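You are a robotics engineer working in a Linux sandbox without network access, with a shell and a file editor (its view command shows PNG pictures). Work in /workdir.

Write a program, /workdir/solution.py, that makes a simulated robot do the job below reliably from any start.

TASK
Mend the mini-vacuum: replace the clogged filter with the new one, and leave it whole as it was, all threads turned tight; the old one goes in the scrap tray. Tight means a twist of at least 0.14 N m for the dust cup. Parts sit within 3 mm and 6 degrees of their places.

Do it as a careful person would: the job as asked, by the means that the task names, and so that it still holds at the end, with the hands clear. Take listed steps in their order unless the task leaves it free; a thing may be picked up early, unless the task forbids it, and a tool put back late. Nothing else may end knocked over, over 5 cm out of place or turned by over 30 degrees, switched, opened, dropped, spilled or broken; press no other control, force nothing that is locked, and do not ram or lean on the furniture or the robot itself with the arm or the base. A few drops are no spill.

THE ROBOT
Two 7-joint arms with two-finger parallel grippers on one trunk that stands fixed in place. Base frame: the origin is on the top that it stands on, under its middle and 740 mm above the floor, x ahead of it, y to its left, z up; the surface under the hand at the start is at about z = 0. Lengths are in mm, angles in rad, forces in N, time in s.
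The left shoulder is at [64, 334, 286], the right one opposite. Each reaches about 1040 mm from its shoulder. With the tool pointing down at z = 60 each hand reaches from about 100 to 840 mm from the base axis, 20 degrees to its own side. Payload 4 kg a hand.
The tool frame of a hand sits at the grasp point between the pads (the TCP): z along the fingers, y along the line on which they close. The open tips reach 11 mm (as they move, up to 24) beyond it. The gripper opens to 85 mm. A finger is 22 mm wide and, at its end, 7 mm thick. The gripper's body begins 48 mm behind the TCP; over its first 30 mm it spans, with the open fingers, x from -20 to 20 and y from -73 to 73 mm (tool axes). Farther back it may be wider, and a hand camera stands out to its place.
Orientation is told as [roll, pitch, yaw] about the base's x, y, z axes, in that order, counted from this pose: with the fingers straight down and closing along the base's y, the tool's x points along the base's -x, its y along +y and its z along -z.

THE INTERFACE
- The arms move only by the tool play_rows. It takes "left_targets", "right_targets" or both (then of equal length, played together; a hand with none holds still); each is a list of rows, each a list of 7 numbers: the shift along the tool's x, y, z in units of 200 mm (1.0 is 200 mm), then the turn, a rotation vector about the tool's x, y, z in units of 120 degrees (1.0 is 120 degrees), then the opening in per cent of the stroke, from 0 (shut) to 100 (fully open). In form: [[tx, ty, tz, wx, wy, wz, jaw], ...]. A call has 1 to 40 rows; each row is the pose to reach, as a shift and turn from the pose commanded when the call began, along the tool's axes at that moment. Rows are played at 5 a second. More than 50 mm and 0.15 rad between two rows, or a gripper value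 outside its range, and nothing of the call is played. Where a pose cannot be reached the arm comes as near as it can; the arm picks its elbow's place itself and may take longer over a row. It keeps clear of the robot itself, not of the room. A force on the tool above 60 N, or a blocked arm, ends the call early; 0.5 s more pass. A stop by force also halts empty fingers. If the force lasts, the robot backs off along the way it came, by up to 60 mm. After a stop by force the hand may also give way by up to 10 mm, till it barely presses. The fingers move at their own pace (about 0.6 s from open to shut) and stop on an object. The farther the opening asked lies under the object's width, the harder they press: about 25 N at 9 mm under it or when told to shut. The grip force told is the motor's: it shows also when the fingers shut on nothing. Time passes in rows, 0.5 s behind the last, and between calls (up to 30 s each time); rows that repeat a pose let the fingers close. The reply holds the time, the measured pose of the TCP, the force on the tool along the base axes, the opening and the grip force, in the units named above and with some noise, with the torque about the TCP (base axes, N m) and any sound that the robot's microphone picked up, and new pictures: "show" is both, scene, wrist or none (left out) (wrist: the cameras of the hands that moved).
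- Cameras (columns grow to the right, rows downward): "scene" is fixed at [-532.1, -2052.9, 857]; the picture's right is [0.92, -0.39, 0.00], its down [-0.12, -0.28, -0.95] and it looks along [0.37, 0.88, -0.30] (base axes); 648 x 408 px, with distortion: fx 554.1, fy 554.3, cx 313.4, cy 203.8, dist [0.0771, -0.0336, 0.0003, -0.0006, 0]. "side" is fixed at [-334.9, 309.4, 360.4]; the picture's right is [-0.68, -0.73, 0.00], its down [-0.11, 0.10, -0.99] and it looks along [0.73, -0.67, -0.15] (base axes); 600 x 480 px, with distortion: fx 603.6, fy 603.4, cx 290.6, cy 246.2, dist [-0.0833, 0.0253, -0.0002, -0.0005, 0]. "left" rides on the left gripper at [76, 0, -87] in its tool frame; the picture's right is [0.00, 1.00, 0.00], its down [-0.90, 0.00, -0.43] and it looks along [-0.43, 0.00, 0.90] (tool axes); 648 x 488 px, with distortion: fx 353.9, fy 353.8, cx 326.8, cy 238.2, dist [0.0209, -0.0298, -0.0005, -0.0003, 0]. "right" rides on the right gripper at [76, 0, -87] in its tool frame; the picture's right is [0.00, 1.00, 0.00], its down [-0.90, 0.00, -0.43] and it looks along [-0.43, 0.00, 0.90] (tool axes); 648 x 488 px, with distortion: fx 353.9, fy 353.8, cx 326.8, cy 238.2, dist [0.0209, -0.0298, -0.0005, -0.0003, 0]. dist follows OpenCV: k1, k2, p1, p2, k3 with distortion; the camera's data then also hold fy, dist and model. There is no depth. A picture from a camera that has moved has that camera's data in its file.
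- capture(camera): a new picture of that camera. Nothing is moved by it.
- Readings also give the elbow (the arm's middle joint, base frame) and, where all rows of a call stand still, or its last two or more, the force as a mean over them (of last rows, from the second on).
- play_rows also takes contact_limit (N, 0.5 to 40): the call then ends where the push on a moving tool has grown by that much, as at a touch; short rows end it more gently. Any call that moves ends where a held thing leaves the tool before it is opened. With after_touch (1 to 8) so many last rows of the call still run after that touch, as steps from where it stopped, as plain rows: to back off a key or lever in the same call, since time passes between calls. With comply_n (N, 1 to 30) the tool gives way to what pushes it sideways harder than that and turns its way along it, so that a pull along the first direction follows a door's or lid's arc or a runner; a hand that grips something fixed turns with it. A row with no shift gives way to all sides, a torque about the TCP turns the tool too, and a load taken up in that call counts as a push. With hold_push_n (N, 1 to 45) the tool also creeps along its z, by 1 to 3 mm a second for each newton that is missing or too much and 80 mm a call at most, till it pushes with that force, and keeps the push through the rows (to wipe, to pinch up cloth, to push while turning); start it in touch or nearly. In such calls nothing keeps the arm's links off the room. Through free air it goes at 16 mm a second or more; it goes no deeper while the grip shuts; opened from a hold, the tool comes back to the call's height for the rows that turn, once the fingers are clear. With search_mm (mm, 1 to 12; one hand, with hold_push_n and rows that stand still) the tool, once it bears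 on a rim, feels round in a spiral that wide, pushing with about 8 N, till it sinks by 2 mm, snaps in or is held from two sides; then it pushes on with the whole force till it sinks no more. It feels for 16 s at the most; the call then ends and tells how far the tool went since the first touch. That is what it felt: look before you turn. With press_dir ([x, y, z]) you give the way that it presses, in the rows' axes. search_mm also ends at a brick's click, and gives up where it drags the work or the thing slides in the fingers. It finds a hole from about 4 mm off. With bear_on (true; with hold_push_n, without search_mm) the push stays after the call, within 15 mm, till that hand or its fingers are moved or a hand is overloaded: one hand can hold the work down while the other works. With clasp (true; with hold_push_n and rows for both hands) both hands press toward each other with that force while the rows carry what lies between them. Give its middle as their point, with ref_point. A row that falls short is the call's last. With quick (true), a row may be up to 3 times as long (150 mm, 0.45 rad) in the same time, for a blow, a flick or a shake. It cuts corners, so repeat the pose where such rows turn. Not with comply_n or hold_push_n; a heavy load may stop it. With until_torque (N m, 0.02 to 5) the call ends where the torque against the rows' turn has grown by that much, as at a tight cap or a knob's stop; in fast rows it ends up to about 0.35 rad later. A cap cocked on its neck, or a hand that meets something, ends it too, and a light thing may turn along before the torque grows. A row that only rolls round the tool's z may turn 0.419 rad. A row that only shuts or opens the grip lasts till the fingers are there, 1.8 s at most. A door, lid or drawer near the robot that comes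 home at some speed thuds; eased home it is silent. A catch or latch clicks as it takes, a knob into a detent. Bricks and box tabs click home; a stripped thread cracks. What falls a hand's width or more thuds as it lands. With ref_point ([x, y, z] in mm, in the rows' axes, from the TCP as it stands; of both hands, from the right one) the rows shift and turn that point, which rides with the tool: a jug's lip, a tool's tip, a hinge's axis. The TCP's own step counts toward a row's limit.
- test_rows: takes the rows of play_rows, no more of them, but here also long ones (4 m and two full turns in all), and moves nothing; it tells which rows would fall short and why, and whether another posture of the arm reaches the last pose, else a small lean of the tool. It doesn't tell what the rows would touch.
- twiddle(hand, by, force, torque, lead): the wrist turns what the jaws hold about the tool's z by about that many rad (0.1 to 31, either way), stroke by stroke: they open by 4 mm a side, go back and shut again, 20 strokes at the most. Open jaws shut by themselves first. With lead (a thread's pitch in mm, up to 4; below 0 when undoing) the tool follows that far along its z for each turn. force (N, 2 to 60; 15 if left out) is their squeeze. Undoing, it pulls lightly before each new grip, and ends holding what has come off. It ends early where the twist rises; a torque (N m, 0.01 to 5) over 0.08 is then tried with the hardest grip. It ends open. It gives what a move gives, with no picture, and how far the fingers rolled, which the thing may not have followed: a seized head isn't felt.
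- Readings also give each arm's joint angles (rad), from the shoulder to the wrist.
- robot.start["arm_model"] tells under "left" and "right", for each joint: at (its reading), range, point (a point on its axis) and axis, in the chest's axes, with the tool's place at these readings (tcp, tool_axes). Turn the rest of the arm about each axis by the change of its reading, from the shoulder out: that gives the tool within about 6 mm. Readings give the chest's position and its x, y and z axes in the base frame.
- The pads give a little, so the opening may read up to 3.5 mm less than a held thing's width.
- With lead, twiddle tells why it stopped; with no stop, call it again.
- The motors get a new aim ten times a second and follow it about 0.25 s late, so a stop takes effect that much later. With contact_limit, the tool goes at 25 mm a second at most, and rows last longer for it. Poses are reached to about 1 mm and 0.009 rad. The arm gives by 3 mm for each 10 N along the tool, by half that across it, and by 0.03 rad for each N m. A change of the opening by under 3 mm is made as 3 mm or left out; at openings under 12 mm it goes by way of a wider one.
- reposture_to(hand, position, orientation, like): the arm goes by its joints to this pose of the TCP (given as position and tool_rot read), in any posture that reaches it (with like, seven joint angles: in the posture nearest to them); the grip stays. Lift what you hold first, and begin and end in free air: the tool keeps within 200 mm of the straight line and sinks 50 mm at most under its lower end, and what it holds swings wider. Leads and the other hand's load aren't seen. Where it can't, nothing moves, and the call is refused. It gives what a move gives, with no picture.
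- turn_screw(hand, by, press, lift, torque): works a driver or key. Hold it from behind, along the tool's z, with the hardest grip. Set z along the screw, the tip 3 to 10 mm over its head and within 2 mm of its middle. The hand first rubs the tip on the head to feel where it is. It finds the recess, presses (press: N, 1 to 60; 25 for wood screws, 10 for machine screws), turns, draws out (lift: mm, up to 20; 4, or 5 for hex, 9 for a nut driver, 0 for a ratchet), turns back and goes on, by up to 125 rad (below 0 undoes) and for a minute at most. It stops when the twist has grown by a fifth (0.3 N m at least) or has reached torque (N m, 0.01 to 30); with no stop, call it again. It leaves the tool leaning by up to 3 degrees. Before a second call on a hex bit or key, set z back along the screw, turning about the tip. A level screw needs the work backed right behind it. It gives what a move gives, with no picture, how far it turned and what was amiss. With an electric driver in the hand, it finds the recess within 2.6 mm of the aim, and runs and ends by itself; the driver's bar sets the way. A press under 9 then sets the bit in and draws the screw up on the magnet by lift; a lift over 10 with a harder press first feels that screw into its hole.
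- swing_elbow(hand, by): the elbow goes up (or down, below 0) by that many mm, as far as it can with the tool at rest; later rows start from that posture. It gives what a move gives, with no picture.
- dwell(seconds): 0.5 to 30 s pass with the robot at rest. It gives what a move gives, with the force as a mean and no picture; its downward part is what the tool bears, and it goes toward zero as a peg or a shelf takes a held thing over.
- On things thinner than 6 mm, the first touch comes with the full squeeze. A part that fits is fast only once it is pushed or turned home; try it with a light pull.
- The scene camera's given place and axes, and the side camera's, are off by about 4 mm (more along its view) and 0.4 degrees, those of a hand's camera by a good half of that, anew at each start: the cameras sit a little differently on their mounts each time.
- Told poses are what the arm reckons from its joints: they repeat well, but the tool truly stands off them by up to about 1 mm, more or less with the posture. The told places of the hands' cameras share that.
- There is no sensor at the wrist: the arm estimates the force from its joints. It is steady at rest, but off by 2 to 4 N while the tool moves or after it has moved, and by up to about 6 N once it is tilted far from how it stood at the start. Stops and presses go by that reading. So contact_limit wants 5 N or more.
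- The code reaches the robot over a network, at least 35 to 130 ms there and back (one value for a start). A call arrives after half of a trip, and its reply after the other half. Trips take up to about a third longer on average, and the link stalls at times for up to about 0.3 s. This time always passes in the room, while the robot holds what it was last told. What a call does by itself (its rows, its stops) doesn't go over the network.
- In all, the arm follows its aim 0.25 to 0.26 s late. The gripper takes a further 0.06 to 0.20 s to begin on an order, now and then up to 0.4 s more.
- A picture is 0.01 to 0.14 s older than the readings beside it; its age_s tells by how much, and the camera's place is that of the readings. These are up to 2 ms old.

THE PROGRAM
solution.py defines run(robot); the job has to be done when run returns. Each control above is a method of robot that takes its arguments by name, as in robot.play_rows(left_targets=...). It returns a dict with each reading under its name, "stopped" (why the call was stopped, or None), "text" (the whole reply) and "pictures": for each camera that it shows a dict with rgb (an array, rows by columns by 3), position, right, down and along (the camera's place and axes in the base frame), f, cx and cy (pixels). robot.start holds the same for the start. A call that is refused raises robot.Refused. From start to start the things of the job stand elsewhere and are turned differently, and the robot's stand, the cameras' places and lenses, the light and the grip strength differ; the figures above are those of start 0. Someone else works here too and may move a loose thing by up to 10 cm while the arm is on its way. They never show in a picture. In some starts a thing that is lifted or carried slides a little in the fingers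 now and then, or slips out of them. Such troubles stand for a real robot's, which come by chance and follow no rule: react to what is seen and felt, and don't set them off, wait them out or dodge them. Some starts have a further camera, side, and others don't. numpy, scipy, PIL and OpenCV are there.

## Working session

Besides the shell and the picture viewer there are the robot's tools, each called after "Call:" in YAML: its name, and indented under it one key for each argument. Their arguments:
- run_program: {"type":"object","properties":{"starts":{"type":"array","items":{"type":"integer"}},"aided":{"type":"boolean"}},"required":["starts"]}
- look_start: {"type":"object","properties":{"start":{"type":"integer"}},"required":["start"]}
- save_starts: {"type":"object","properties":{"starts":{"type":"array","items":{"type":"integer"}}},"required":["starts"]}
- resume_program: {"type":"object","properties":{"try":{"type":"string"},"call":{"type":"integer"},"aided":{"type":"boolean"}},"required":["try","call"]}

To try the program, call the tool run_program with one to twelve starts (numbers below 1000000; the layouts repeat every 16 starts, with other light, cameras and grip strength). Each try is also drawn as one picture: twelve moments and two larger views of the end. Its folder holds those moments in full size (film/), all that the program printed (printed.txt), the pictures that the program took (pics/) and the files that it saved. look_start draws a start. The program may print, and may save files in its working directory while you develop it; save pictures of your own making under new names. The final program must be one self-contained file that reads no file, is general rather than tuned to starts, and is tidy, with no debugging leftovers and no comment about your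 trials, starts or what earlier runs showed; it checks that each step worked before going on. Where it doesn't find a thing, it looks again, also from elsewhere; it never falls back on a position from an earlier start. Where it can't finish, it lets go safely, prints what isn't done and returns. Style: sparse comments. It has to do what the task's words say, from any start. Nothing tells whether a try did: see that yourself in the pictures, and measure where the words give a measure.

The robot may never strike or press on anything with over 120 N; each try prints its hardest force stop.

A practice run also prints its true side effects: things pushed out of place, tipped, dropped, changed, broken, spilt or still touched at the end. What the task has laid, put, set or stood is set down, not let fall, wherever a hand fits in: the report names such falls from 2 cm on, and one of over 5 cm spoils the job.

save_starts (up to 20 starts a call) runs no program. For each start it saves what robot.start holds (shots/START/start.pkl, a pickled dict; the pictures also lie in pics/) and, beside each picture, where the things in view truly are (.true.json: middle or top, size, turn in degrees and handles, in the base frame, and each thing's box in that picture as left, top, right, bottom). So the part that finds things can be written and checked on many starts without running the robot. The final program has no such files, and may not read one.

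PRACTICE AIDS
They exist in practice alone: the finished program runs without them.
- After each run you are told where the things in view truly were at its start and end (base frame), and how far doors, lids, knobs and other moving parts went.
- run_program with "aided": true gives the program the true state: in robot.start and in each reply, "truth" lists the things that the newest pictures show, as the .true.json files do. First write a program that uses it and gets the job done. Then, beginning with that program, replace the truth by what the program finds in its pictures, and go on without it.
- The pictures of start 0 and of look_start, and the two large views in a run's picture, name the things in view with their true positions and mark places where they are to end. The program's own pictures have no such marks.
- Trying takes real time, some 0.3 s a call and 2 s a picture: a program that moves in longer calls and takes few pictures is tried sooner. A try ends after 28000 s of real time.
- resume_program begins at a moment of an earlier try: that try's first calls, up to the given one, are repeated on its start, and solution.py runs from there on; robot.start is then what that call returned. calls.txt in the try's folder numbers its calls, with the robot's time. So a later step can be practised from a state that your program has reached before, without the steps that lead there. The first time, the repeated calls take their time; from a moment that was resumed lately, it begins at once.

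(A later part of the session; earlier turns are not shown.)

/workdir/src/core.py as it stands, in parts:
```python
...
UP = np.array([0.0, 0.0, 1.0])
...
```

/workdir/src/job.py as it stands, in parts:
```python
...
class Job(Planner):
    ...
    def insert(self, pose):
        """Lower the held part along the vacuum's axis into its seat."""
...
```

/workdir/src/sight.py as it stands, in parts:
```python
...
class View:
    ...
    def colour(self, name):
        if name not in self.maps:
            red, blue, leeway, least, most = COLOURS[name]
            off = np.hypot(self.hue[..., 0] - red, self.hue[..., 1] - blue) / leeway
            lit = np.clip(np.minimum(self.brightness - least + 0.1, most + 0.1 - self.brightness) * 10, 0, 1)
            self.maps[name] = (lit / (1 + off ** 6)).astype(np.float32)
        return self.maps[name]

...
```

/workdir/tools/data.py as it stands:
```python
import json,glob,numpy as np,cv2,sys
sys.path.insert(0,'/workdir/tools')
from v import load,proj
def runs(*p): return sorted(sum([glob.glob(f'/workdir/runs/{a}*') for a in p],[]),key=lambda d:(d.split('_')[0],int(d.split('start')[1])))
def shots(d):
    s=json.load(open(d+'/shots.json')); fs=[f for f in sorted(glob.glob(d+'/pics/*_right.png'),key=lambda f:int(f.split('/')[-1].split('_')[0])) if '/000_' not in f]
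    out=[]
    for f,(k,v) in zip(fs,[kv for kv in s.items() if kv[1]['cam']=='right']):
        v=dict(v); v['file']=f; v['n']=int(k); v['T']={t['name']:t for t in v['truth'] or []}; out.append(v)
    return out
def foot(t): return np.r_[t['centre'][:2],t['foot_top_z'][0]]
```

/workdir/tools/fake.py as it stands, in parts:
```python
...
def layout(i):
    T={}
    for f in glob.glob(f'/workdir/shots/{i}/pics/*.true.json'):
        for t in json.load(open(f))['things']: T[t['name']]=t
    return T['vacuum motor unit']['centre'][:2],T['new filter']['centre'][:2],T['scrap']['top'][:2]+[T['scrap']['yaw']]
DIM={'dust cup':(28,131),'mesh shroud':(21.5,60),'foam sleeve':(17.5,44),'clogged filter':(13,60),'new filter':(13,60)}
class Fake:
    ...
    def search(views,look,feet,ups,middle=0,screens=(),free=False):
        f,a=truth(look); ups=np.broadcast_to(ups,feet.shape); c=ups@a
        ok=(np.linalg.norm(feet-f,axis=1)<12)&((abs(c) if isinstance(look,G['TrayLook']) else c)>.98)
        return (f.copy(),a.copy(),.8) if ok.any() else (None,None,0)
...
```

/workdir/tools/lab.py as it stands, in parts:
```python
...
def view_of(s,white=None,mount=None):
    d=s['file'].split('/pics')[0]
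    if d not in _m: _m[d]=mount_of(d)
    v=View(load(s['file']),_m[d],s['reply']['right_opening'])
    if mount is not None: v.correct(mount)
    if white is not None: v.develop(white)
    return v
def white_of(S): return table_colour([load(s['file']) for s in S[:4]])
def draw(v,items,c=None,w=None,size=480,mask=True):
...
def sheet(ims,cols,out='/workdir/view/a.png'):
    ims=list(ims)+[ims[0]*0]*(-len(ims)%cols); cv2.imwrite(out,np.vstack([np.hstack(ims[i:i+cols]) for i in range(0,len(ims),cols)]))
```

```bash
cd /workdir && grep -E "^   |^Try|^Not|REF" runs/026_start0/log.txt | cut -c1-170 | head -70
```

```text
   search 10201 0.63 227.0 -198.4 118.0 | 0.00 0.00 1.00
   spy calibrate TypeError("'NoneType' object is not subscriptable")
   calib 0.82 -0.3 1.2 0.9 -0.2 0.1 0.0 stand at[228.5 -199.4 118.0] err[-1.5 0.6 0.0] t0
   search 39015 0.82 273.7 -343.1 0.0 | 0.25 0.97 0.00
   search 8738 0.74 141.9 -363.0 0.0 | 0.00 0.00 1.00
   find new filter True table at[141.9 -363.0 0.0] err[-2.1 0.0 0.0] t0
   locate dust cup 0.75 stand at[227.4 -199.3 118.0] err[-1.6 0.7 0.0] t0
   held dust cup 0.65 in[1.9 0.9 85.6] slant-0.1 hand at[227.1 -198.9 117.6] err[-2.3 1.0 -0.4] t0
   twist 590 -> 590
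   held dust cup 0.56 0.62 in[2.3 1.1 83.6] slant0.1 hand at[225.3 -199.3 204.5] err[-1.5 0.9 1.5] t1
   held dust cup 0.48 0.66 in[-5.8 1.1 83.8] slant-6.6 hand at[355.4 -236.6 84.0] ax[0.09 -0.07 0.99] err[-4.0 2.1 0.7] t1
   lower True off 0.2 0.2 2.9
   locate dust cup 0.89 table at[366.7 -243.5 0.0] err[-2.3 0.5 0.0] t0
   locate mesh shroud 0.85 stand at[227.2 -199.7 118.0] err[-1.8 0.3 0.0] t0
   held mesh shroud 0.40 0.49 in[2.4 1.0 41.9] slant0.1 hand at[226.2 -198.1 203.6] err[-0.9 0.8 0.6] t0
   held mesh shroud 0.46 0.46 in[2.2 0.9 41.9] slant-0.0 hand at[347.3 -117.8 85.0] err[-1.7 0.3 -0.0] t0
   lower True off -0.9 -0.0 0.7
   locate mesh shroud 0.93 table at[347.0 -117.8 0.0] err[-1.0 0.2 0.0] t0
   locate foam sleeve 0.75 stand at[227.2 -198.0 118.0] err[-0.8 0.0 0.0] t0
   held foam sleeve 0.97 0.99 in[2.4 1.0 39.1] slant-0.5 hand at[226.3 -196.4 203.8] err[-1.6 0.6 -0.2] t1
   held foam sleeve 0.96 0.96 in[2.6 1.0 38.6] slant-0.9 hand at[180.2 -104.0 84.7] err[-0.8 1.0 0.7] t1
   lower True off 0.4 0.5 0.9
   locate foam sleeve 1.20 table at[180.4 -103.9 0.0] err[-1.6 1.1 0.0] t0
   locate clogged filter 0.81 stand at[227.4 -198.1 110.0] err[-1.6 0.9 0.0] t0
   held clogged filter 0.83 0.83 in[10.1 0.9 48.3] slant10.1 hand at[226.0 -197.2 196.1] err[-2.1 -0.2 0.1] t0
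   held clogged filter 0.80 0.80 in[10.5 1.1 48.0] slant10.2 hand at[271.6 -342.3 89.8] err[-1.5 -0.2 0.8] t0
   lower True off 0.3 -0.3 0.3
   locate clogged filter 0.79 tray at[270.9 -342.0 4.0] err[-2.1 0.0 0.0] t0
   locate new filter 0.69 table at[143.1 -362.6 0.0] err[-0.9 0.4 0.0] t0
   held new filter 0.39 0.42 in[31.9 2.0 39.2] slant39.0 hand at[140.1 -361.7 84.8] err[-3.5 0.2 -0.2] t0
   held new filter 0.68 0.72 in[33.2 0.9 37.9] slant39.3 hand at[224.7 -197.7 195.2] err[-1.3 0.2 0.2] t1
   seat 0.21 0.0 0.0 0.0
   insert new filter True off 0.7 0.1 0.0
   locate new filter 1.00 stand at[228.0 -198.6 110.0] err[-1.0 0.4 0.0] t0
   locate foam sleeve 1.19 table at[180.8 -104.0 0.0] err[-1.2 1.0 0.0] t0
   held foam sleeve 0.70 0.83 in[2.4 0.7 39.4] slant-1.3 hand at[177.6 -101.8 85.2] ax[0.00 0.02 1.00] err[-1.3 1.7 2.2] t1
   held foam sleeve 0.93 0.94 in[3.0 0.9 43.1] slant-0.8 hand at[205.6 -175.4 198.7] ax[-0.00 0.01 1.00] err[-0.5 -0.3 2.7] t1
   locate new filter 0.76 stand at[227.5 -198.9 110.0] err[-1.5 0.1 0.0] t0
   seat 0.76 -1.0 0.4 0.0
   held foam sleeve 0.51 0.82 in[7.1 0.8 42.1] slant8.5 hand at[228.7 -199.6 159.4] ax[-0.11 0.12 0.99] err[-0.8 -0.0 1.1] t10
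   insert foam sleeve True off 0.4 -0.6 -0.2
   locate foam sleeve 0.78 stand at[228.7 -200.4 118.0] err[-0.3 -0.4 0.0] t0
   locate mesh shroud 0.06 None at[347.0 -117.8 0.0] err[-24.0 49.2 0.0] t0
Trying again: the mesh shroud is not where it was.
   search 39015 0.79 272.0 -343.6 0.0 | 0.26 0.97 0.00
   search 8778 0.70 378.5 -186.9 0.0 | 0.00 0.00 1.00
   search 8778 0.20 390.9 -174.4 60.0 | 0.00 0.00 -1.00
   search 68688 0.31 417.2 -185.4 21.5 | -1.00 -0.07 0.00
   search 20000 0.00 False
   find mesh shroud True table at[378.5 -186.9 0.0] err[-1.5 0.1 0.0] t0
   locate mesh shroud 0.80 table at[378.4 -186.3 0.0] err[-1.6 0.7 0.0] t0
   held mesh shroud 0.38 0.39 in[14.8 0.8 38.8] slant20.0 hand at[375.1 -185.7 85.1] err[-1.9 1.3 0.1] t0
   held mesh shroud 0.54 0.54 in[14.8 0.9 38.7] slant19.9 hand at[212.6 -208.6 202.9] ax[-0.01 0.00 1.00] err[-1.6 0.4 0.9] t0
   seat 0.67 0.5 0.8 0.0
   insert mesh shroud False off -7.6 -5.4 12.6
Trying again: the mesh shroud does not go home.
   held mesh shroud 0.33 0.39 in[15.2 1.8 39.0] slant20.6 hand at[68.2 -145.8 81.7] ax[-0.01 -0.02 1.00] err[-0.1 0.7 -0.3] t5
   lower True off -0.2 0.8 1.2
   locate mesh shroud 0.97 table at[67.8 -142.3 0.0] err[-1.2 0.7 0.0] t0
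   locate mesh shroud 0.99 table at[67.7 -142.3 0.0] err[-1.3 0.7 0.0] t0
   held mesh shroud 0.36 0.35 in[15.5 0.9 38.8] slant20.1 hand at[65.7 -141.5 85.0] err[-1.4 0.5 0.0] t0
   held mesh shroud 0.60 0.60 in[15.5 0.9 38.8] slant20.1 hand at[212.7 -208.4 202.9] err[-1.4 0.6 -0.1] t0
   seat 0.36 1.4 0.8 0.0
   insert mesh shroud False off -3.9 -4.1 40.4
Trying again: the mesh shroud does not go home.
   held mesh shroud 0.30 0.38 in[11.6 1.6 47.9] slant16.0 hand at[64.5 -152.0 77.8] ax[0.03 0.06 1.00] err[-2.5 -2.3 -7.3] t12
   lower True off -0.0 0.0 -2.8
   locate mesh shroud 0.31 None at[70.5 -145.4 0.0] err[-7.5 -16.4 0.0] t0
Trying again: the mesh shroud is not where it was.
   search 39015 0.79 272.0 -343.2 0.0 | 0.25 0.97 0.00
```

```bash
cd /workdir && grep -E "^   |^Try|^Not|REF" runs/026_start7/log.txt | cut -c1-170 | sed -n '1,8p;22,90p'
```

```text
   search 10201 0.76 280.3 -300.8 118.0 | 0.00 0.00 1.00
   spy calibrate TypeError("'NoneType' object is not subscriptable")
   calib 0.83 -0.5 -0.4 -0.2 -0.1 0.2 -0.1 stand at[280.1 -301.1 118.0] err[0.1 -1.1 0.0] t0
   search 39015 0.85 269.2 -429.0 0.0 | 0.97 0.25 0.00
   search 11070 0.78 139.9 -342.8 0.0 | 0.00 0.00 1.00
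   find new filter True table at[139.9 -342.8 0.0] err[-0.1 -1.8 0.0] t0
   locate dust cup 0.68 stand at[279.8 -301.0 118.0] err[-0.2 -1.0 0.0] t0
   held dust cup 0.56 in[-1.9 -1.4 83.6] slant-0.7 hand at[280.5 -301.2 119.5] err[0.2 -1.7 1.5] t0
   lower True off -0.5 0.7 -0.1
   locate foam sleeve 1.24 table at[418.3 -318.7 0.0] err[0.3 -1.7 0.0] t0
   locate clogged filter 0.19 None at[280.1 -301.1 110.0] err[5.1 -12.1 2.0] t64
Trying again: the clogged filter is not where it was.
   search 39015 0.88 268.7 -428.8 0.0 | 0.97 0.25 0.00
   search 10765 0.18 299.8 -239.0 0.0 | 0.00 0.00 1.00
   search 10765 0.16 228.1 -240.8 60.0 | 0.00 0.00 -1.00
   search 86040 0.14 218.2 -304.7 13.0 | 0.39 -0.92 0.00
   search 20000 0.60 285.2 -314.2 123.7 | -0.34 0.81 0.47
   find clogged filter True perched at[285.2 -314.2 123.7] ax[-0.34 0.81 0.47] err[-0.1 -0.8 -0.2] t64
   locate clogged filter 0.91 perched at[286.9 -315.9 123.7] ax[-0.36 0.81 0.47] err[1.2 -2.7 -0.2] t64
   held clogged filter 0.29 0.46 in[37.0 -1.3 1.6] slant113.9 hand at[284.0 -316.1 209.9] ax[-0.35 0.83 0.44] err[-0.5 -0.3 0.1] t64
   held clogged filter 0.39 0.39 in[37.2 -1.4 1.1] slant114.1 hand at[295.7 -448.6 102.3] ax[-0.87 0.50 0.00] err[-0.3 -1.6 -0.6] t90
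   lower True off 0.2 -1.0 -0.3
   locate clogged filter 0.48 tray at[285.0 -451.0 17.0] ax[-0.86 0.51 0.00] err[-6.8 3.4 0.0] t90
   locate new filter 0.77 table at[141.8 -343.3 0.0] err[1.8 -2.3 0.0] t0
   held new filter 0.48 0.46 in[26.3 3.1 42.7] slant40.0 hand at[140.1 -350.4 85.4] err[1.0 -6.6 0.4] t0
   held new filter 0.67 0.50 in[24.9 -1.9 43.8] slant39.5 hand at[277.4 -299.4 195.0] err[1.6 -0.6 -0.0] t1
   seat 0.63 0.1 -0.4 0.0
   insert new filter False off -10.7 -3.4 9.2
Trying again: the new filter does not go home.
   held new filter 0.52 0.52 in[24.6 -0.9 44.0] slant39.4 hand at[110.9 -235.4 84.1] err[0.9 -1.2 0.1] t0
   lower True off 0.3 -0.3 0.8
   locate new filter 0.79 table at[110.0 -233.7 0.0] err[-0.0 -0.7 0.0] t0
   locate new filter 0.79 table at[109.7 -233.8 0.0] err[-0.3 -0.8 0.0] t0
   held new filter 0.62 0.63 in[31.6 -1.4 37.9] slant39.9 hand at[111.9 -235.0 85.1] err[-0.1 -2.0 0.1] t0
   held new filter 0.62 0.62 in[32.3 -1.2 37.2] slant39.9 hand at[280.9 -304.6 194.1] err[1.1 -1.7 0.1] t0
   seat 0.32 -4.3 -2.0 0.0
   insert new filter False off -9.4 -4.5 9.1
Trying again: the new filter does not go home.
   held new filter 0.62 0.63 in[32.6 -1.4 37.0] slant40.2 hand at[109.4 -219.9 84.6] err[0.6 -1.1 0.6] t0
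   lower True off -0.3 -0.3 0.7
   locate new filter 0.76 table at[109.4 -219.9 0.0] err[0.4 -0.9 0.0] t0
   locate new filter 0.78 table at[109.2 -220.5 0.0] err[0.2 -1.5 0.0] t0
   held new filter 0.64 0.64 in[25.9 -1.4 42.2] slant30.5 hand at[111.8 -219.8 85.1] err[0.7 -0.9 0.1] t0
   held new filter 0.74 0.74 in[25.3 -1.4 42.4] slant29.8 hand at[271.6 -305.8 196.1] err[1.0 -1.5 0.1] t1
   seat 0.64 1.7 0.1 0.0
   insert new filter True off -5.5 2.5 0.8
   locate new filter 0.88 stand at[280.8 -301.3 110.0] err[1.8 -1.3 0.0] t0
   locate foam sleeve 1.22 table at[418.9 -318.5 0.0] err[0.9 -1.5 0.0] t0
   held foam sleeve 0.98 0.99 in[0.1 -1.3 39.2] slant-0.7 hand at[420.9 -321.5 86.0] err[1.1 -1.4 0.0] t0
   held foam sleeve 1.02 1.02 in[0.1 -1.3 39.0] slant-0.9 hand at[255.2 -319.5 203.7] err[1.2 -1.5 0.7] t1
   locate new filter 0.71 stand at[279.9 -301.4 110.0] err[0.9 -1.4 0.0] t0
   seat 0.71 -0.1 -0.3 0.0
   held foam sleeve 0.67 0.87 in[0.0 -1.2 34.6] slant-0.6 hand at[281.5 -304.7 162.5] err[1.5 -1.8 0.5] t1
   insert foam sleeve True off -0.4 -0.1 -1.1
   locate foam sleeve 0.77 stand at[281.4 -301.4 118.0] err[1.4 -0.4 0.0] t0
   locate mesh shroud 0.87 table at[403.2 -221.8 0.0] err[0.2 -1.8 0.0] t0
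   held mesh shroud 0.46 0.46 in[1.5 -1.3 41.4] slant0.4 hand at[405.5 -222.9 85.6] err[0.4 -2.1 0.6] t0
   held mesh shroud 0.87 0.87 in[1.5 -1.3 41.5] slant0.6 hand at[251.5 -307.6 203.1] err[0.4 -1.6 0.1] t0
   seat 0.24 0.0 0.0 0.0
   insert mesh shroud True off -0.5 3.2 -0.3
   locate mesh shroud 0.69 stand at[280.5 -301.1 118.0] err[0.5 -1.1 0.0] t0
   locate dust cup 0.82 table at[402.7 -418.6 0.0] err[0.7 -1.6 0.0] t0
   held dust cup 0.58 0.62 in[-0.9 -1.5 84.3] slant-0.7 hand at[402.0 -421.8 85.3] err[0.7 -0.6 0.3] t1
   held dust cup 0.62 0.64 in[-0.9 -1.4 84.4] slant-0.6 hand at[249.6 -307.0 209.0] err[-0.1 -1.2 0.0] t1
   seat 0.21 0.0 0.0 0.0
   insert dust cup True off -0.1 3.1 0.2
   locate dust cup 0.84 stand at[280.1 -300.9 124.0] err[0.1 -0.9 0.0] t0
   locate dust cup 0.73 stand at[279.2 -300.3 124.0] err[0.2 -1.3 0.0] t0
   held dust cup 0.62 in[-2.7 -1.4 82.6] slant-0.6 hand at[279.3 -300.2 124.1] ax[0.00 -0.00 1.00] err[0.3 -1.4 0.1] t0
REFUSED play_rows twist<screw_on: row 1 steps farther than a row can; nothing moved
   spy twist TypeError("unsupported operand type(s) for /: 'NoneType' and 'float'")
   held dust cup 0.67 0.67 in[-2.9 -1.4 82.7] slant-0.6 hand at[414.1 -420.0 82.5] err[1.0 -1.8 -0.5] t1
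   lower True off -1.6 -1.9 -0.1
   locate dust cup 0.82 table at[413.9 -420.4 0.0] err[-0.1 -1.4 0.0] t0
Not finished, because row 1 steps farther than a row can; nothing moved.
```

```bash
cd /workdir && n=$(grep -n "insert mesh shroud False" runs/026_start0/log.txt | head -1 | cut -d: -f1); sed -n "$((n-56)),$((n+3))p" runs/026_start0/log.txt | cut -c1-230
```

```text
133 t230 R  rise<lift p[179.0 -103.5 125.2] r[0.00 -0.00 -1.88] F[0.2 1.3 0.3] o32.8 ff0.8 q7 0.3
134 PIC#29 watch_held<lift foam sleeve [179, -103, 105] y-33 t1
   held foam sleeve 0.70 0.83 in[2.4 0.7 39.4] slant-1.3 hand at[177.6 -101.8 85.2] ax[0.00 0.02 1.00] err[-1.3 1.7 2.2] t1
136 t236 R  travel<go_above p[205.8 -174.6 242.1] r[0.00 0.02 2.30] F[0.4 1.7 2.2] o32.8 ff1.6 q7 -1.8
137 PIC#30 watch_held<put foam sleeve [206, -175, 218] y-153 t1
   held foam sleeve 0.93 0.94 in[3.0 0.9 43.1] slant-0.8 hand at[205.6 -175.4 198.7] ax[-0.00 0.01 1.00] err[-0.5 -0.3 2.7] t1
   locate new filter 0.76 stand at[227.5 -198.9 110.0] err[-1.5 0.1 0.0] t0
   seat 0.76 -1.0 0.4 0.0
138 t238 R  insert<put p[225.8 -196.4 246.1] r[-0.00 0.01 2.30] F[0.0 1.5 1.7] o33.2 ff2.2 q7 -1.6
139 t239 R  insert<put p[225.8 -195.5 227.2] r[-0.00 0.01 2.30] F[-1.1 1.9 2.2] o32.4 ff1.5 q7 -1.6
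140 t242 R  slip_over<insert p[226.0 -195.7 201.8] r[-0.00 0.01 2.30] F[-0.1 2.1 3.7] o33.2 ff2.7 q7 -1.6
141 PIC#31 watch_held<slip_over foam sleeve [227, -197, 180] y-152 t10
   held foam sleeve 0.51 0.82 in[7.1 0.8 42.1] slant8.5 hand at[228.7 -199.6 159.4] ax[-0.11 0.12 0.99] err[-0.8 -0.0 1.1] t10
142 t246 R  slip_over<insert p[226.1 -196.2 160.9] r[-0.00 0.01 2.31] F[0.2 -1.1 3.7] o34.4 ff5.4 q7 -1.5
   insert foam sleeve True off 0.4 -0.6 -0.2
143 t247 R  grip<let_go p[226.2 -196.3 159.8] r[-0.00 0.01 2.30] F[-0.7 0.2 0.5] o53.2 ff0.1 q7 -1.5
144 t249 R  rise<let_go p[225.3 -195.8 242.4] r[-0.01 0.01 2.30] F[0.0 -0.3 -0.4] o53.2 ff0.1 q7 -1.6
145 PIC#32 put<advance foam sleeve [229, -200, 140] y-153 t0
   locate foam sleeve 0.78 stand at[228.7 -200.4 118.0] err[-0.3 -0.4 0.0] t0
147 t254 R  travel<go_above p[345.9 -117.8 126.8] r[-0.00 -0.00 -2.09] F[0.6 3.3 1.3] o61.2 ff0.1 q7 0.6
148 PIC#33 grasp<advance mesh shroud [371, -167, 30] y-61 t0
   locate mesh shroud 0.06 None at[347.0 -117.8 0.0] err[-24.0 49.2 0.0] t0
Trying again: the mesh shroud is not where it was.
149 t255 R  grip<recover p[345.8 -117.8 127.3] r[0.00 0.00 -2.09] F[0.6 3.3 1.4] o61.2 ff0.1 q7 0.6
151 t259 R  travel<overview p[209.3 -141.0 379.8] r[0.00 0.00 -0.22] F[1.9 3.1 0.0] o85.2 ff0.0 q7 2.0
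152 PIC#34 overview<rounds mesh shroud [380, -187, 30] y-61 t0
154 t263 R  travel<overview p[305.9 -80.8 379.5] r[-0.01 -0.00 -1.80] F[-1.0 1.0 1.3] o85.2 ff0.1 q7 0.6
155 PIC#35 overview<rounds 
157 t266 R  travel<overview p[366.3 -177.0 379.4] r[-0.00 -0.00 2.92] F[-0.5 1.4 2.1] o85.2 ff0.0 q7 -0.7
158 PIC#36 overview<rounds 
160 t270 R  travel<overview p[269.3 -237.3 380.3] r[-0.00 -0.00 1.35] F[0.3 1.2 1.5] o85.2 ff0.1 q7 -2.3
161 PIC#37 overview<rounds 
   search 39015 0.79 272.0 -343.6 0.0 | 0.26 0.97 0.00
   search 8778 0.70 378.5 -186.9 0.0 | 0.00 0.00 1.00
   search 8778 0.20 390.9 -174.4 60.0 | 0.00 0.00 -1.00
   search 68688 0.31 417.2 -185.4 21.5 | -1.00 -0.07 0.00
   search 20000 0.00 False
   find mesh shroud True table at[378.5 -186.9 0.0] err[-1.5 0.1 0.0] t0
163 t283 R  travel<go_above p[377.1 -186.5 127.2] r[-0.00 -0.35 -1.99] F[0.2 2.5 -0.1] o61.2 ff0.1 q7 0.6
164 PIC#38 grasp<advance 
   locate mesh shroud 0.80 table at[378.4 -186.3 0.0] err[-1.6 0.7 0.0] t0
165 t286 R  grasp<advance p[377.2 -185.8 83.9] r[-0.00 -0.35 -1.99] F[-1.0 0.3 0.6] o61.2 ff0.0 q7 0.6
166 t288 R  grasp<advance p[377.7 -185.8 41.4] r[-0.00 -0.35 -1.99] F[0.8 0.6 1.8] o61.2 ff0.0 q7 0.6
167 t290 R  grip<grasp p[377.8 -185.9 41.9] r[-0.00 -0.35 -1.99] F[-0.7 1.4 2.0] o42.4 ff25.2 q7 0.6
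168 t291 R  comes_free<lift p[377.5 -185.8 57.0] r[-0.00 -0.35 -1.99] F[-0.6 1.8 1.4] o42.4 ff24.5 q7 0.6
169 t293 R  rise<lift p[377.2 -185.8 126.5] r[-0.00 -0.35 -1.99] F[0.0 1.4 0.6] o42.4 ff24.7 q7 0.6
170 PIC#39 watch_held<lift mesh shroud [377, -187, 115] y-60 t0
   held mesh shroud 0.38 0.39 in[14.8 0.8 38.8] slant20.0 hand at[375.1 -185.7 85.1] err[-1.9 1.3 0.1] t0
172 t297 R  travel<go_above p[214.3 -208.7 244.0] r[0.00 -0.34 -2.51] F[-0.1 -0.4 2.0] o42.4 ff24.9 q7 0.0
173 PIC#40 watch_held<put mesh shroud [214, -209, 232] y-90 t0
   held mesh shroud 0.54 0.54 in[14.8 0.9 38.7] slant19.9 hand at[212.6 -208.6 202.9] ax[-0.01 0.00 1.00] err[-1.6 0.4 0.9] t0
   seat 0.67 0.5 0.8 0.0
174 t299 R  insert<put p[228.2 -198.8 244.2] r[0.00 -0.35 -2.51] F[-1.7 1.0 1.2] o42.4 ff24.7 q7 0.0
175 t300 R  insert<put p[228.3 -198.8 225.6] r[0.00 -0.35 -2.51] F[-0.5 -1.0 0.5] o42.4 ff24.1 q7 0.0
176 t303 R  insert<put p[228.1 -198.4 203.8] r[0.00 -0.35 -2.51] F[1.5 1.7 0.6] o42.4 ff24.9 q7 0.1 stopped in row 9 (right hand): TOUCH
177 t323 R  insert<put p[220.2 -203.7 172.0] r[-0.00 -0.35 -2.50] F[-0.6 -0.7 13.4] o42.0 ff24.4 q7 0.1 the right tool went since the first touch: [0.0, 0.6, 0.2]
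   insert mesh shroud False off -7.6 -5.4 12.6
Trying again: the mesh shroud does not go home.
178 t325 R  rise<recover p[219.6 -203.9 241.8] r[-0.00 -0.34 -2.50] F[1.1 2.9 2.4] o42.0 ff24.9 q7 0.0
180 t329 R  travel<go_above p[69.0 -145.5 123.3] r[-0.00 -0.34 -2.09] F[-1.4 1.1 1.7] o42.0 ff24.5 q7 -0.2
```

```bash
cd /workdir && n=$(grep -n "locate clogged filter 0.19" runs/026_start7/log.txt | head -1 | cut -d: -f1); sed -n "$((n-21)),$((n))p" runs/026_start7/log.txt | cut -c1-230;  n=$(grep -n "insert new filter False" runs/026_start7/log.txt | head -1 | cut -d: -f1); sed -n "$((n-20)),$((n))p" runs/026_start7/log.txt | cut -c1-260; n=$(grep -n "REFUSED" runs/026_start7/log.txt | head -1 | cut -d: -f1); sed -n "$((n-7)),$((n))p" runs/026_start7/log.txt | cut -c1-230;
```

```text
76 PIC#16 grasp<advance 
   locate foam sleeve 0.85 stand at[281.2 -303.5 118.0] err[1.2 -1.5 0.0] t0
77 t134 R  grasp<advance p[282.1 -305.2 199.8] r[-0.00 -0.01 -3.04] F[-0.4 1.2 1.0] o53.5 ff0.0 q7 -0.4
78 t136 R  grasp<advance p[281.1 -305.0 157.6] r[-0.01 -0.01 -3.04] F[1.3 1.6 2.5] o53.5 ff0.1 q7 -0.3
79 t138 R  grip<grasp p[281.2 -304.6 157.8] r[-0.01 -0.01 -3.04] F[1.3 2.2 2.5] o35.5 ff24.8 q7 -0.3
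80 t139 R  comes_free<lift p[281.7 -305.2 173.4] r[-0.01 -0.01 -3.04] F[0.8 1.5 -2.7] o35.5 ff25.0 q7 -0.2
81 t141 R  rise<lift p[282.0 -305.5 243.1] r[-0.01 -0.01 -3.04] F[0.0 1.4 -1.9] o35.5 ff24.0 q7 -0.4
82 PIC#17 watch_held<lift foam sleeve [281, -306, 226] y-91 t1; clogged filter [275, -289, 138] y-114 t64
   held foam sleeve 0.78 0.81 in[-1.0 -1.5 39.0] slant-0.5 hand at[281.9 -307.0 204.2] err[1.2 -1.1 0.2] t1
84 t145 R  travel<go_above p[417.5 -316.8 123.5] r[0.00 0.01 -2.09] F[0.8 0.0 1.3] o35.5 ff24.6 q7 0.2
85 PIC#18 watch_held<put foam sleeve [417, -318, 106] y-37 t1
   held foam sleeve 0.85 0.85 in[-1.4 -1.1 39.3] slant-0.6 hand at[417.9 -319.2 84.4] err[0.9 -1.2 0.4] t1
86 t149 R  lower<put p[417.6 -316.5 51.0] r[-0.00 0.01 -2.10] F[0.3 1.3 2.3] o35.5 ff24.5 q7 0.0
87 t152 R  lower<put p[417.0 -316.1 39.2] r[-0.00 0.01 -2.10] F[0.6 1.8 2.8] o35.2 ff24.5 q7 -0.0 stopped in row 9 (right hand): TOUCH
   lower True off -0.5 0.7 -0.1
88 t153 R  grip<let_go p[417.8 -316.7 39.3] r[-0.00 0.01 -2.10] F[0.1 1.6 1.0] o53.2 ff0.1 q7 -0.0
89 t155 R  rise<let_go p[416.9 -316.4 124.3] r[-0.00 0.01 -2.10] F[1.4 1.4 -0.4] o53.2 ff0.0 q7 0.2
90 PIC#19 put<advance foam sleeve [418, -317, 22] y-37 t0
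   locate foam sleeve 1.24 table at[418.3 -318.7 0.0] err[0.3 -1.7 0.0] t0
92 t159 R  travel<go_above p[280.5 -303.9 244.9] r[-0.00 -0.17 -3.04] F[1.7 1.1 -1.1] o44.4 ff0.0 q7 -0.2
93 PIC#20 grasp<advance 
   locate clogged filter 0.19 None at[280.1 -301.1 110.0] err[5.1 -12.1 2.0] t64
   locate clogged filter 0.48 tray at[285.0 -451.0 17.0] ax[-0.86 0.51 0.00] err[-6.8 3.4 0.0] t90
125 t221 R  travel<go_above p[145.3 -346.7 135.4] r[-0.01 -0.70 2.72] F[0.9 1.3 -0.3] o43.6 ff0.0 q7 0.6
126 PIC#29 grasp<advance 
   locate new filter 0.77 table at[141.8 -343.3 0.0] err[1.8 -2.3 0.0] t0
127 t224 R  grasp<advance p[147.5 -347.7 91.9] r[-0.00 -0.70 2.72] F[1.6 0.8 2.6] o43.6 ff0.1 q7 0.7
128 t226 R  grasp<advance p[147.8 -347.1 50.0] r[-0.00 -0.70 2.72] F[1.7 0.4 -0.6] o43.6 ff0.2 q7 0.8
129 t228 R  grip<grasp p[147.8 -347.1 50.1] r[-0.00 -0.70 2.72] F[1.6 0.5 -0.1] o25.9 ff25.1 q7 0.8
130 t229 R  comes_free<lift p[147.5 -347.4 65.0] r[-0.00 -0.70 2.72] F[2.8 1.0 -0.5] o25.9 ff24.3 q7 0.7
131 t230 R  rise<lift p[147.3 -347.2 135.2] r[-0.01 -0.70 2.72] F[-0.2 1.4 -1.0] o25.9 ff24.8 q7 0.6
132 PIC#30 watch_held<lift new filter [139, -344, 115] y-47 t0
   held new filter 0.48 0.46 in[26.3 3.1 42.7] slant40.0 hand at[140.1 -350.4 85.4] err[1.0 -6.6 0.4] t0
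134 t233 R  travel<go_above p[285.1 -297.9 244.8] r[-0.01 -0.69 -3.03] F[0.5 0.2 -0.3] o25.9 ff24.8 q7 0.4
135 PIC#31 watch_held<put new filter [276, -299, 225] y-17 t1
   held new filter 0.67 0.50 in[24.9 -1.9 43.8] slant39.5 hand at[277.4 -299.4 195.0] err[1.6 -0.6 -0.0] t1
   seat 0.63 0.1 -0.4 0.0
136 t235 R  insert<put p[288.6 -302.9 244.9] r[-0.00 -0.69 -3.04] F[0.9 -0.2 -0.6] o25.9 ff24.8 q7 0.4
137 t238 R  insert<put p[288.3 -303.0 187.2] r[-0.00 -0.69 -3.04] F[0.7 2.2 0.6] o25.9 ff24.6 q7 0.5
138 t239 R  trim<insert p[289.8 -302.7 187.0] r[-0.00 -0.69 -3.04] F[0.9 2.1 0.2] o25.9 ff24.8 q7 0.5
139 t241 R  insert<put p[290.0 -302.0 168.4] r[-0.00 -0.69 -3.04] F[2.5 1.4 2.6] o25.9 ff24.8 q7 0.5 stopped in row 8 (right hand): TOUCH
140 t252 R  insert<put p[278.3 -305.9 168.8] r[-0.00 -0.68 -3.02] F[2.6 1.0 0.7] o25.9 ff24.4 q7 0.5 the right tool went since the first touch: [-10.1, -3.0, 0.3] stopped in row 2 (right hand): it sank and bears again, or is held from two sides
   insert new filter False off -10.7 -3.4 9.2
261 PIC#56 grasp<take_cup 
   locate dust cup 0.73 stand at[279.2 -300.3 124.0] err[0.2 -1.3 0.0] t0
262 t470 R  grasp<take_cup p[277.9 -301.0 248.3] r[-0.00 0.01 0.63] F[2.8 0.3 2.1] o74.4 ff0.0 q7 -2.7
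263 t473 R  grasp<take_cup p[277.8 -300.4 206.3] r[-0.00 0.02 0.63] F[0.6 0.5 4.5] o74.4 ff0.0 q7 -2.7
264 t474 R  grip<grasp p[277.7 -300.2 206.7] r[0.00 0.01 0.63] F[0.1 1.9 4.1] o55.9 ff24.7 q7 -2.6
265 PIC#57 watch_held<take_cup 
   held dust cup 0.62 in[-2.7 -1.4 82.6] slant-0.6 hand at[279.3 -300.2 124.1] ax[0.00 -0.00 1.00] err[0.3 -1.4 0.1] t0
REFUSED play_rows twist<screw_on: row 1 steps farther than a row can; nothing moved
```

```bash
cd /workdir && cat >> tools/lab.py <<'E'
def views(d):
    """lazy developed views of a v2 run"""
    S=shots(d); w=white_of(S); err=np.array(S[-1]['error'])
    return S,lambda i:view_of(S[i],w,err)
def marks(d,pat):
    """picture numbers that precede log lines matching pat"""
    import re; n=None; out=[]
    for l in open(d+'/log.txt'):
        m=re.search(r'PIC#(\d+)',l)
        if m: n=int(m[1])
        elif re.search(pat,l): out.append((n,l.strip()))
    return out
E
python3 - <<'E'
import sys; sys.path.insert(0,'tools')
from lab import *
ims=[]
for d in runs('026'):
    S,V=views(d)
    for n,l in marks(d,'^   seat')[:(3 if '7' not in d[-2:] else 6)]:
        v=V(n); g=np.r_[S[n]['T']['vacuum motor unit']['centre'][:2],0.]; im=draw(v,[],g+125*UP,80,400); cv2.putText(im,f'{d[-3:]} {n} {l}',(5,20),0,.55,(0,255,255),1); ims.append(im)
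sheet(ims,4)
E
grep -h "commanded pose" runs/0{14,18}*/*.txt | head -3 | cut -c1-300
```

```text
       ["stopped in row 11 (right hand): the force on the tool changed by as much as was asked; the commanded pose now lies on the row's line, as far along as the tool got"]
       ["stopped in row 7 (right hand): the force on the tool changed by as much as was asked; the commanded pose now lies on the row's line, as far along as the tool got"]
41 t136 R play_ lower<put<unscrew p[367.6 -236.7 85.4] r[0.01 0.00 2.44] F[0.3 2.1 1.9] o55.6 q[0.3 0.4 -0.0 2.2 0.0 0.5 -1.0] stopped in row 14 (right hand): the force on the tool changed by as much as was asked; the commanded pose now lies on the row's line, as far along as the tool got
```

View /workdir/view/a.png

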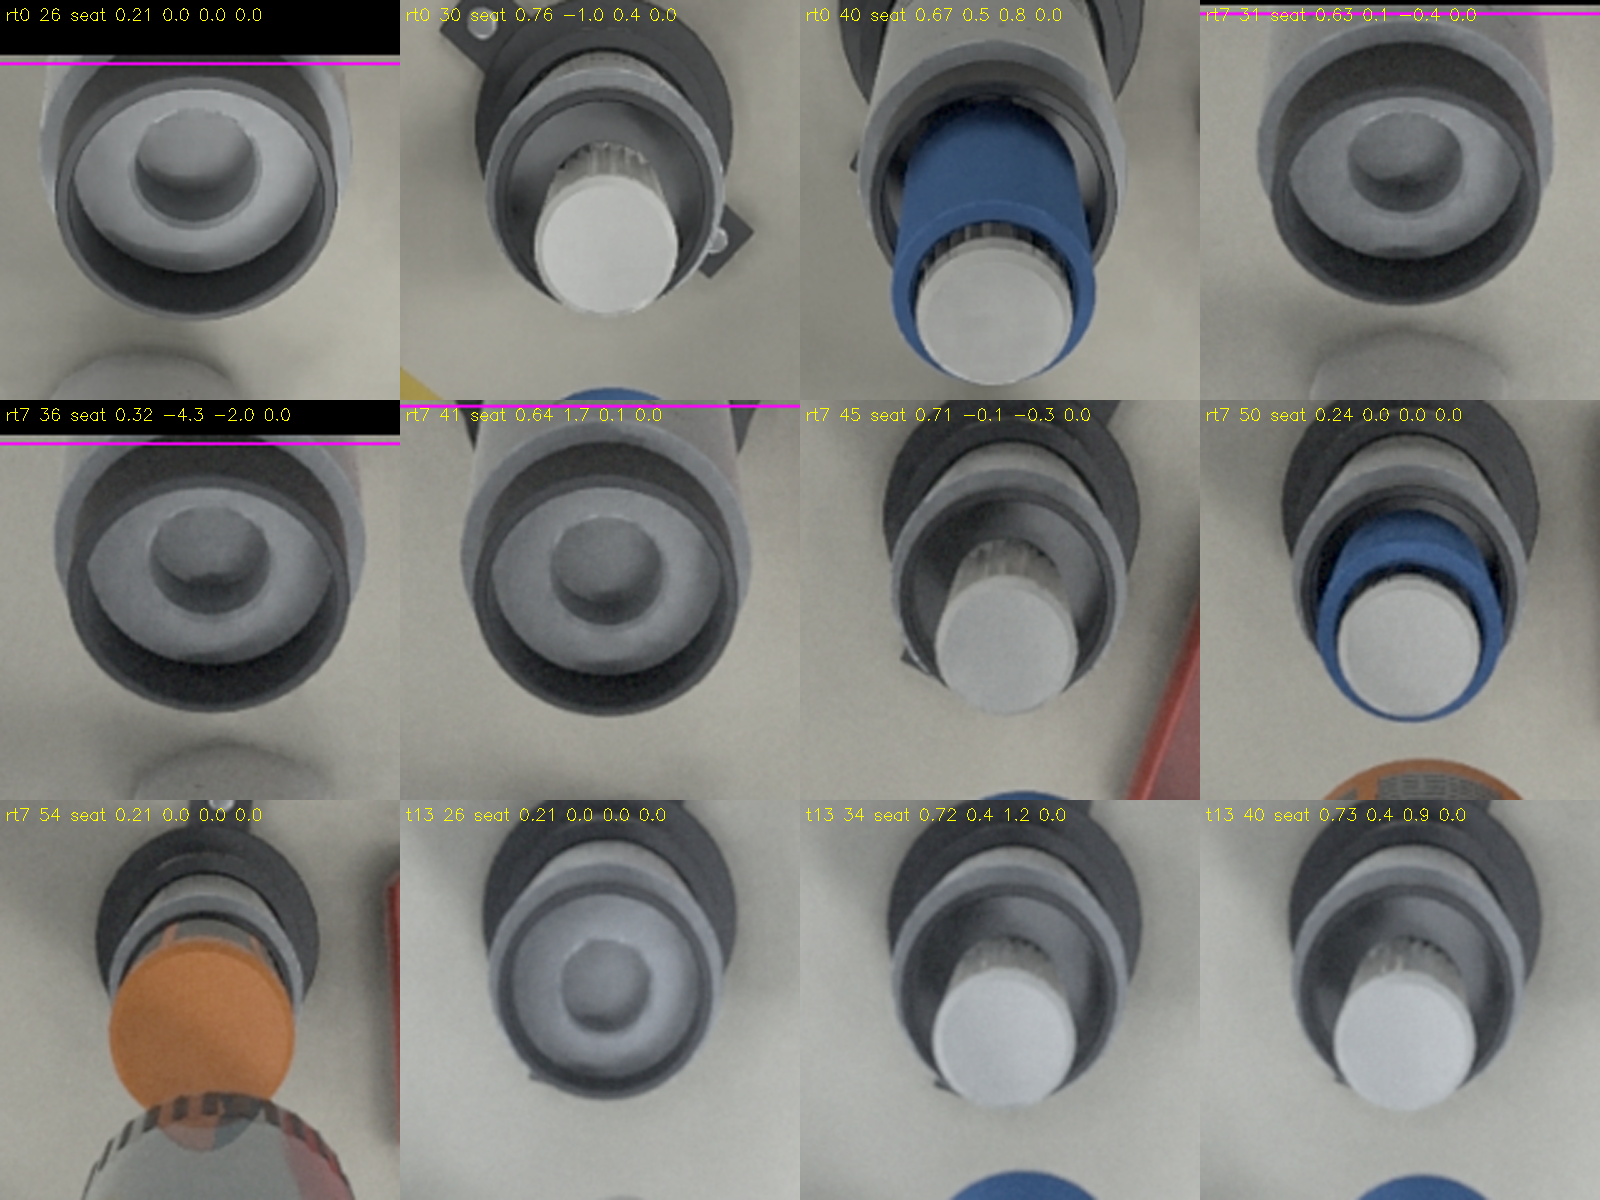

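```bash
cd /workdir
grep -E "^   |^Try|^Not|REF" runs/026_start13/log.txt | cut -c1-150 | sed -n '22,75p'
```

```text
   lower True off -0.0 1.8 0.7
   locate foam sleeve 1.23 table at[419.1 -152.3 0.0] err[1.1 -0.3 0.0] t0
   locate clogged filter 0.81 stand at[282.3 -252.1 110.0] err[1.3 -1.1 0.0] t0
   held clogged filter 0.81 0.81 in[-1.4 -1.5 48.6] slant-0.1 hand at[282.9 -254.4 196.3] err[1.0 -0.5 0.3] t0
   held clogged filter 0.75 0.75 in[-1.2 -1.5 48.5] slant0.3 hand at[415.3 -345.4 88.6] ax[-0.00 -0.01 1.00] err[1.2 -1.6 0.5] t0
   lower True off -0.6 -0.4 0.1
   locate clogged filter 0.83 tray at[414.8 -345.3 4.0] err[0.8 -1.3 0.0] t0
   locate new filter 0.72 table at[341.3 -195.8 0.0] err[1.3 -0.8 0.0] t0
   held new filter 0.75 0.75 in[-0.1 -1.6 50.1] slant0.1 hand at[343.6 -195.8 85.7] ax[0.00 -0.00 1.00] err[1.6 -0.9 0.7] t0
   held new filter 0.66 0.66 in[-0.1 -1.6 50.0] slant0.1 hand at[254.9 -262.3 195.5] ax[0.00 0.00 1.00] err[0.9 -0.2 0.5] t0
   seat 0.21 0.0 0.0 0.0
   insert new filter True off -3.1 -3.6 1.6
   locate new filter 0.84 stand at[281.7 -249.2 110.0] err[1.7 -0.2 0.0] t0
   locate foam sleeve 1.23 table at[419.3 -152.7 0.0] err[1.3 -0.7 0.0] t0
   held foam sleeve 0.97 0.97 in[4.0 -1.5 34.6] slant-0.1 hand at[418.9 -151.9 85.5] err[1.0 -0.7 0.5] t0
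Trying again: there is no clear way for the right hand.
   held foam sleeve 1.03 1.03 in[3.8 -1.5 34.7] slant-0.2 hand at[415.9 -158.1 79.4] err[1.1 -0.8 -0.6] t0
   lower True off -3.6 -4.0 -3.2
   locate foam sleeve 1.24 table at[415.7 -159.3 0.0] err[1.7 -1.3 0.0] t0
   locate foam sleeve 1.24 table at[415.8 -159.3 0.0] err[1.8 -1.3 0.0] t0
   held foam sleeve 0.87 0.87 in[-0.0 -1.4 40.4] slant-1.0 hand at[417.7 -159.2 84.9] ax[0.00 0.01 1.00] err[1.8 0.1 1.9] t0
   held foam sleeve 0.93 0.96 in[-0.1 -1.5 43.5] slant-1.2 hand at[253.4 -262.2 200.2] ax[0.01 0.00 1.00] err[2.5 -0.1 2.2] t1
   locate new filter 0.72 stand at[281.4 -249.5 110.0] err[1.4 -0.5 0.0] t0
   seat 0.72 0.4 1.2 0.0
   held foam sleeve 0.75 0.90 in[-1.9 -1.3 48.8] slant-2.9 hand at[281.7 -252.0 153.1] ax[0.02 0.01 1.00] err[2.2 -0.8 1.1] t2
   insert foam sleeve False off -1.1 -0.0 40.1
Trying again: the foam sleeve does not go home.
   held foam sleeve 0.89 0.89 in[-1.9 -1.5 48.3] slant-3.3 hand at[418.8 -154.1 85.4] ax[0.00 0.01 1.00] err[1.9 0.1 1.4] t2
   lower True off 0.1 -0.1 -1.0
   locate foam sleeve 1.22 table at[419.6 -155.4 0.0] err[1.6 -1.4 0.0] t0
   locate foam sleeve 1.24 table at[419.5 -155.2 0.0] err[1.5 -1.2 0.0] t0
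   held foam sleeve 0.85 0.85 in[-1.9 -1.8 40.9] slant-0.9 hand at[420.4 -157.5 84.6] ax[0.00 0.01 1.00] err[0.4 -1.3 -0.4] t0
   held foam sleeve 0.92 0.92 in[-2.0 -1.8 41.0] slant-1.0 hand at[253.8 -262.0 203.6] err[0.9 -0.1 -0.5] t1
   locate new filter 0.73 stand at[281.4 -249.8 110.0] err[1.4 -0.8 0.0] t0
   seat 0.73 0.4 0.9 0.0
   held foam sleeve 0.30 0.87 in[-3.3 -1.7 32.5] slant-4.5 hand at[282.4 -252.2 167.8] ax[0.06 0.02 1.00] err[1.6 -0.8 0.7] t3
   insert foam sleeve False off -0.2 -0.1 41.1
Trying again: the foam sleeve does not go home.
   held foam sleeve 0.95 0.95 in[-3.5 -1.6 32.6] slant-4.6 hand at[418.7 -155.5 84.6] ax[0.00 0.01 1.00] err[1.8 -0.4 -0.4] t0
   lower True off 0.5 0.1 -0.4
   locate foam sleeve 0.57 table at[420.6 -154.7 0.0] err[1.6 -0.7 0.0] t0
   locate foam sleeve 0.58 table at[420.3 -154.7 0.0] err[1.3 -0.7 0.0] t0
   held foam sleeve 0.74 0.81 in[4.1 -1.5 35.6] slant1.7 hand at[424.5 -151.6 89.7] ax[-0.01 -0.03 1.00] err[2.3 3.9 4.6] t0
   held foam sleeve 0.79 0.79 in[4.7 -1.4 35.3] slant2.2 hand at[256.1 -261.3 203.5] err[6.0 0.7 4.5] t2
   locate new filter 0.29 None at[281.4 -249.8 110.0] err[-139.6 -94.8 110.0] t0
   spy sight_seat TypeError("'NoneType' object is not subscriptable")
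Trying again: the new filter is not where it was.
   held foam sleeve 0.81 0.82 in[4.7 -1.5 35.3] slant2.3 hand at[363.4 -169.2 84.8] ax[-0.00 -0.00 1.00] err[3.4 3.7 4.8] t2
   lower True off 0.2 -0.3 4.2
   locate foam sleeve 1.23 table at[361.1 -174.1 0.0] err[2.1 -1.1 0.0] t0
   search 39015 0.84 413.1 -343.8 0.0 | -0.04 1.00 0.00
   search 10439 0.75 422.1 -156.1 0.0 | 0.00 0.00 1.00
   search 10439 0.64 423.5 -155.8 60.0 | 0.00 0.00 -1.00
   search 84840 0.39 425.7 -190.1 13.0 | -0.01 1.00 0.00
```

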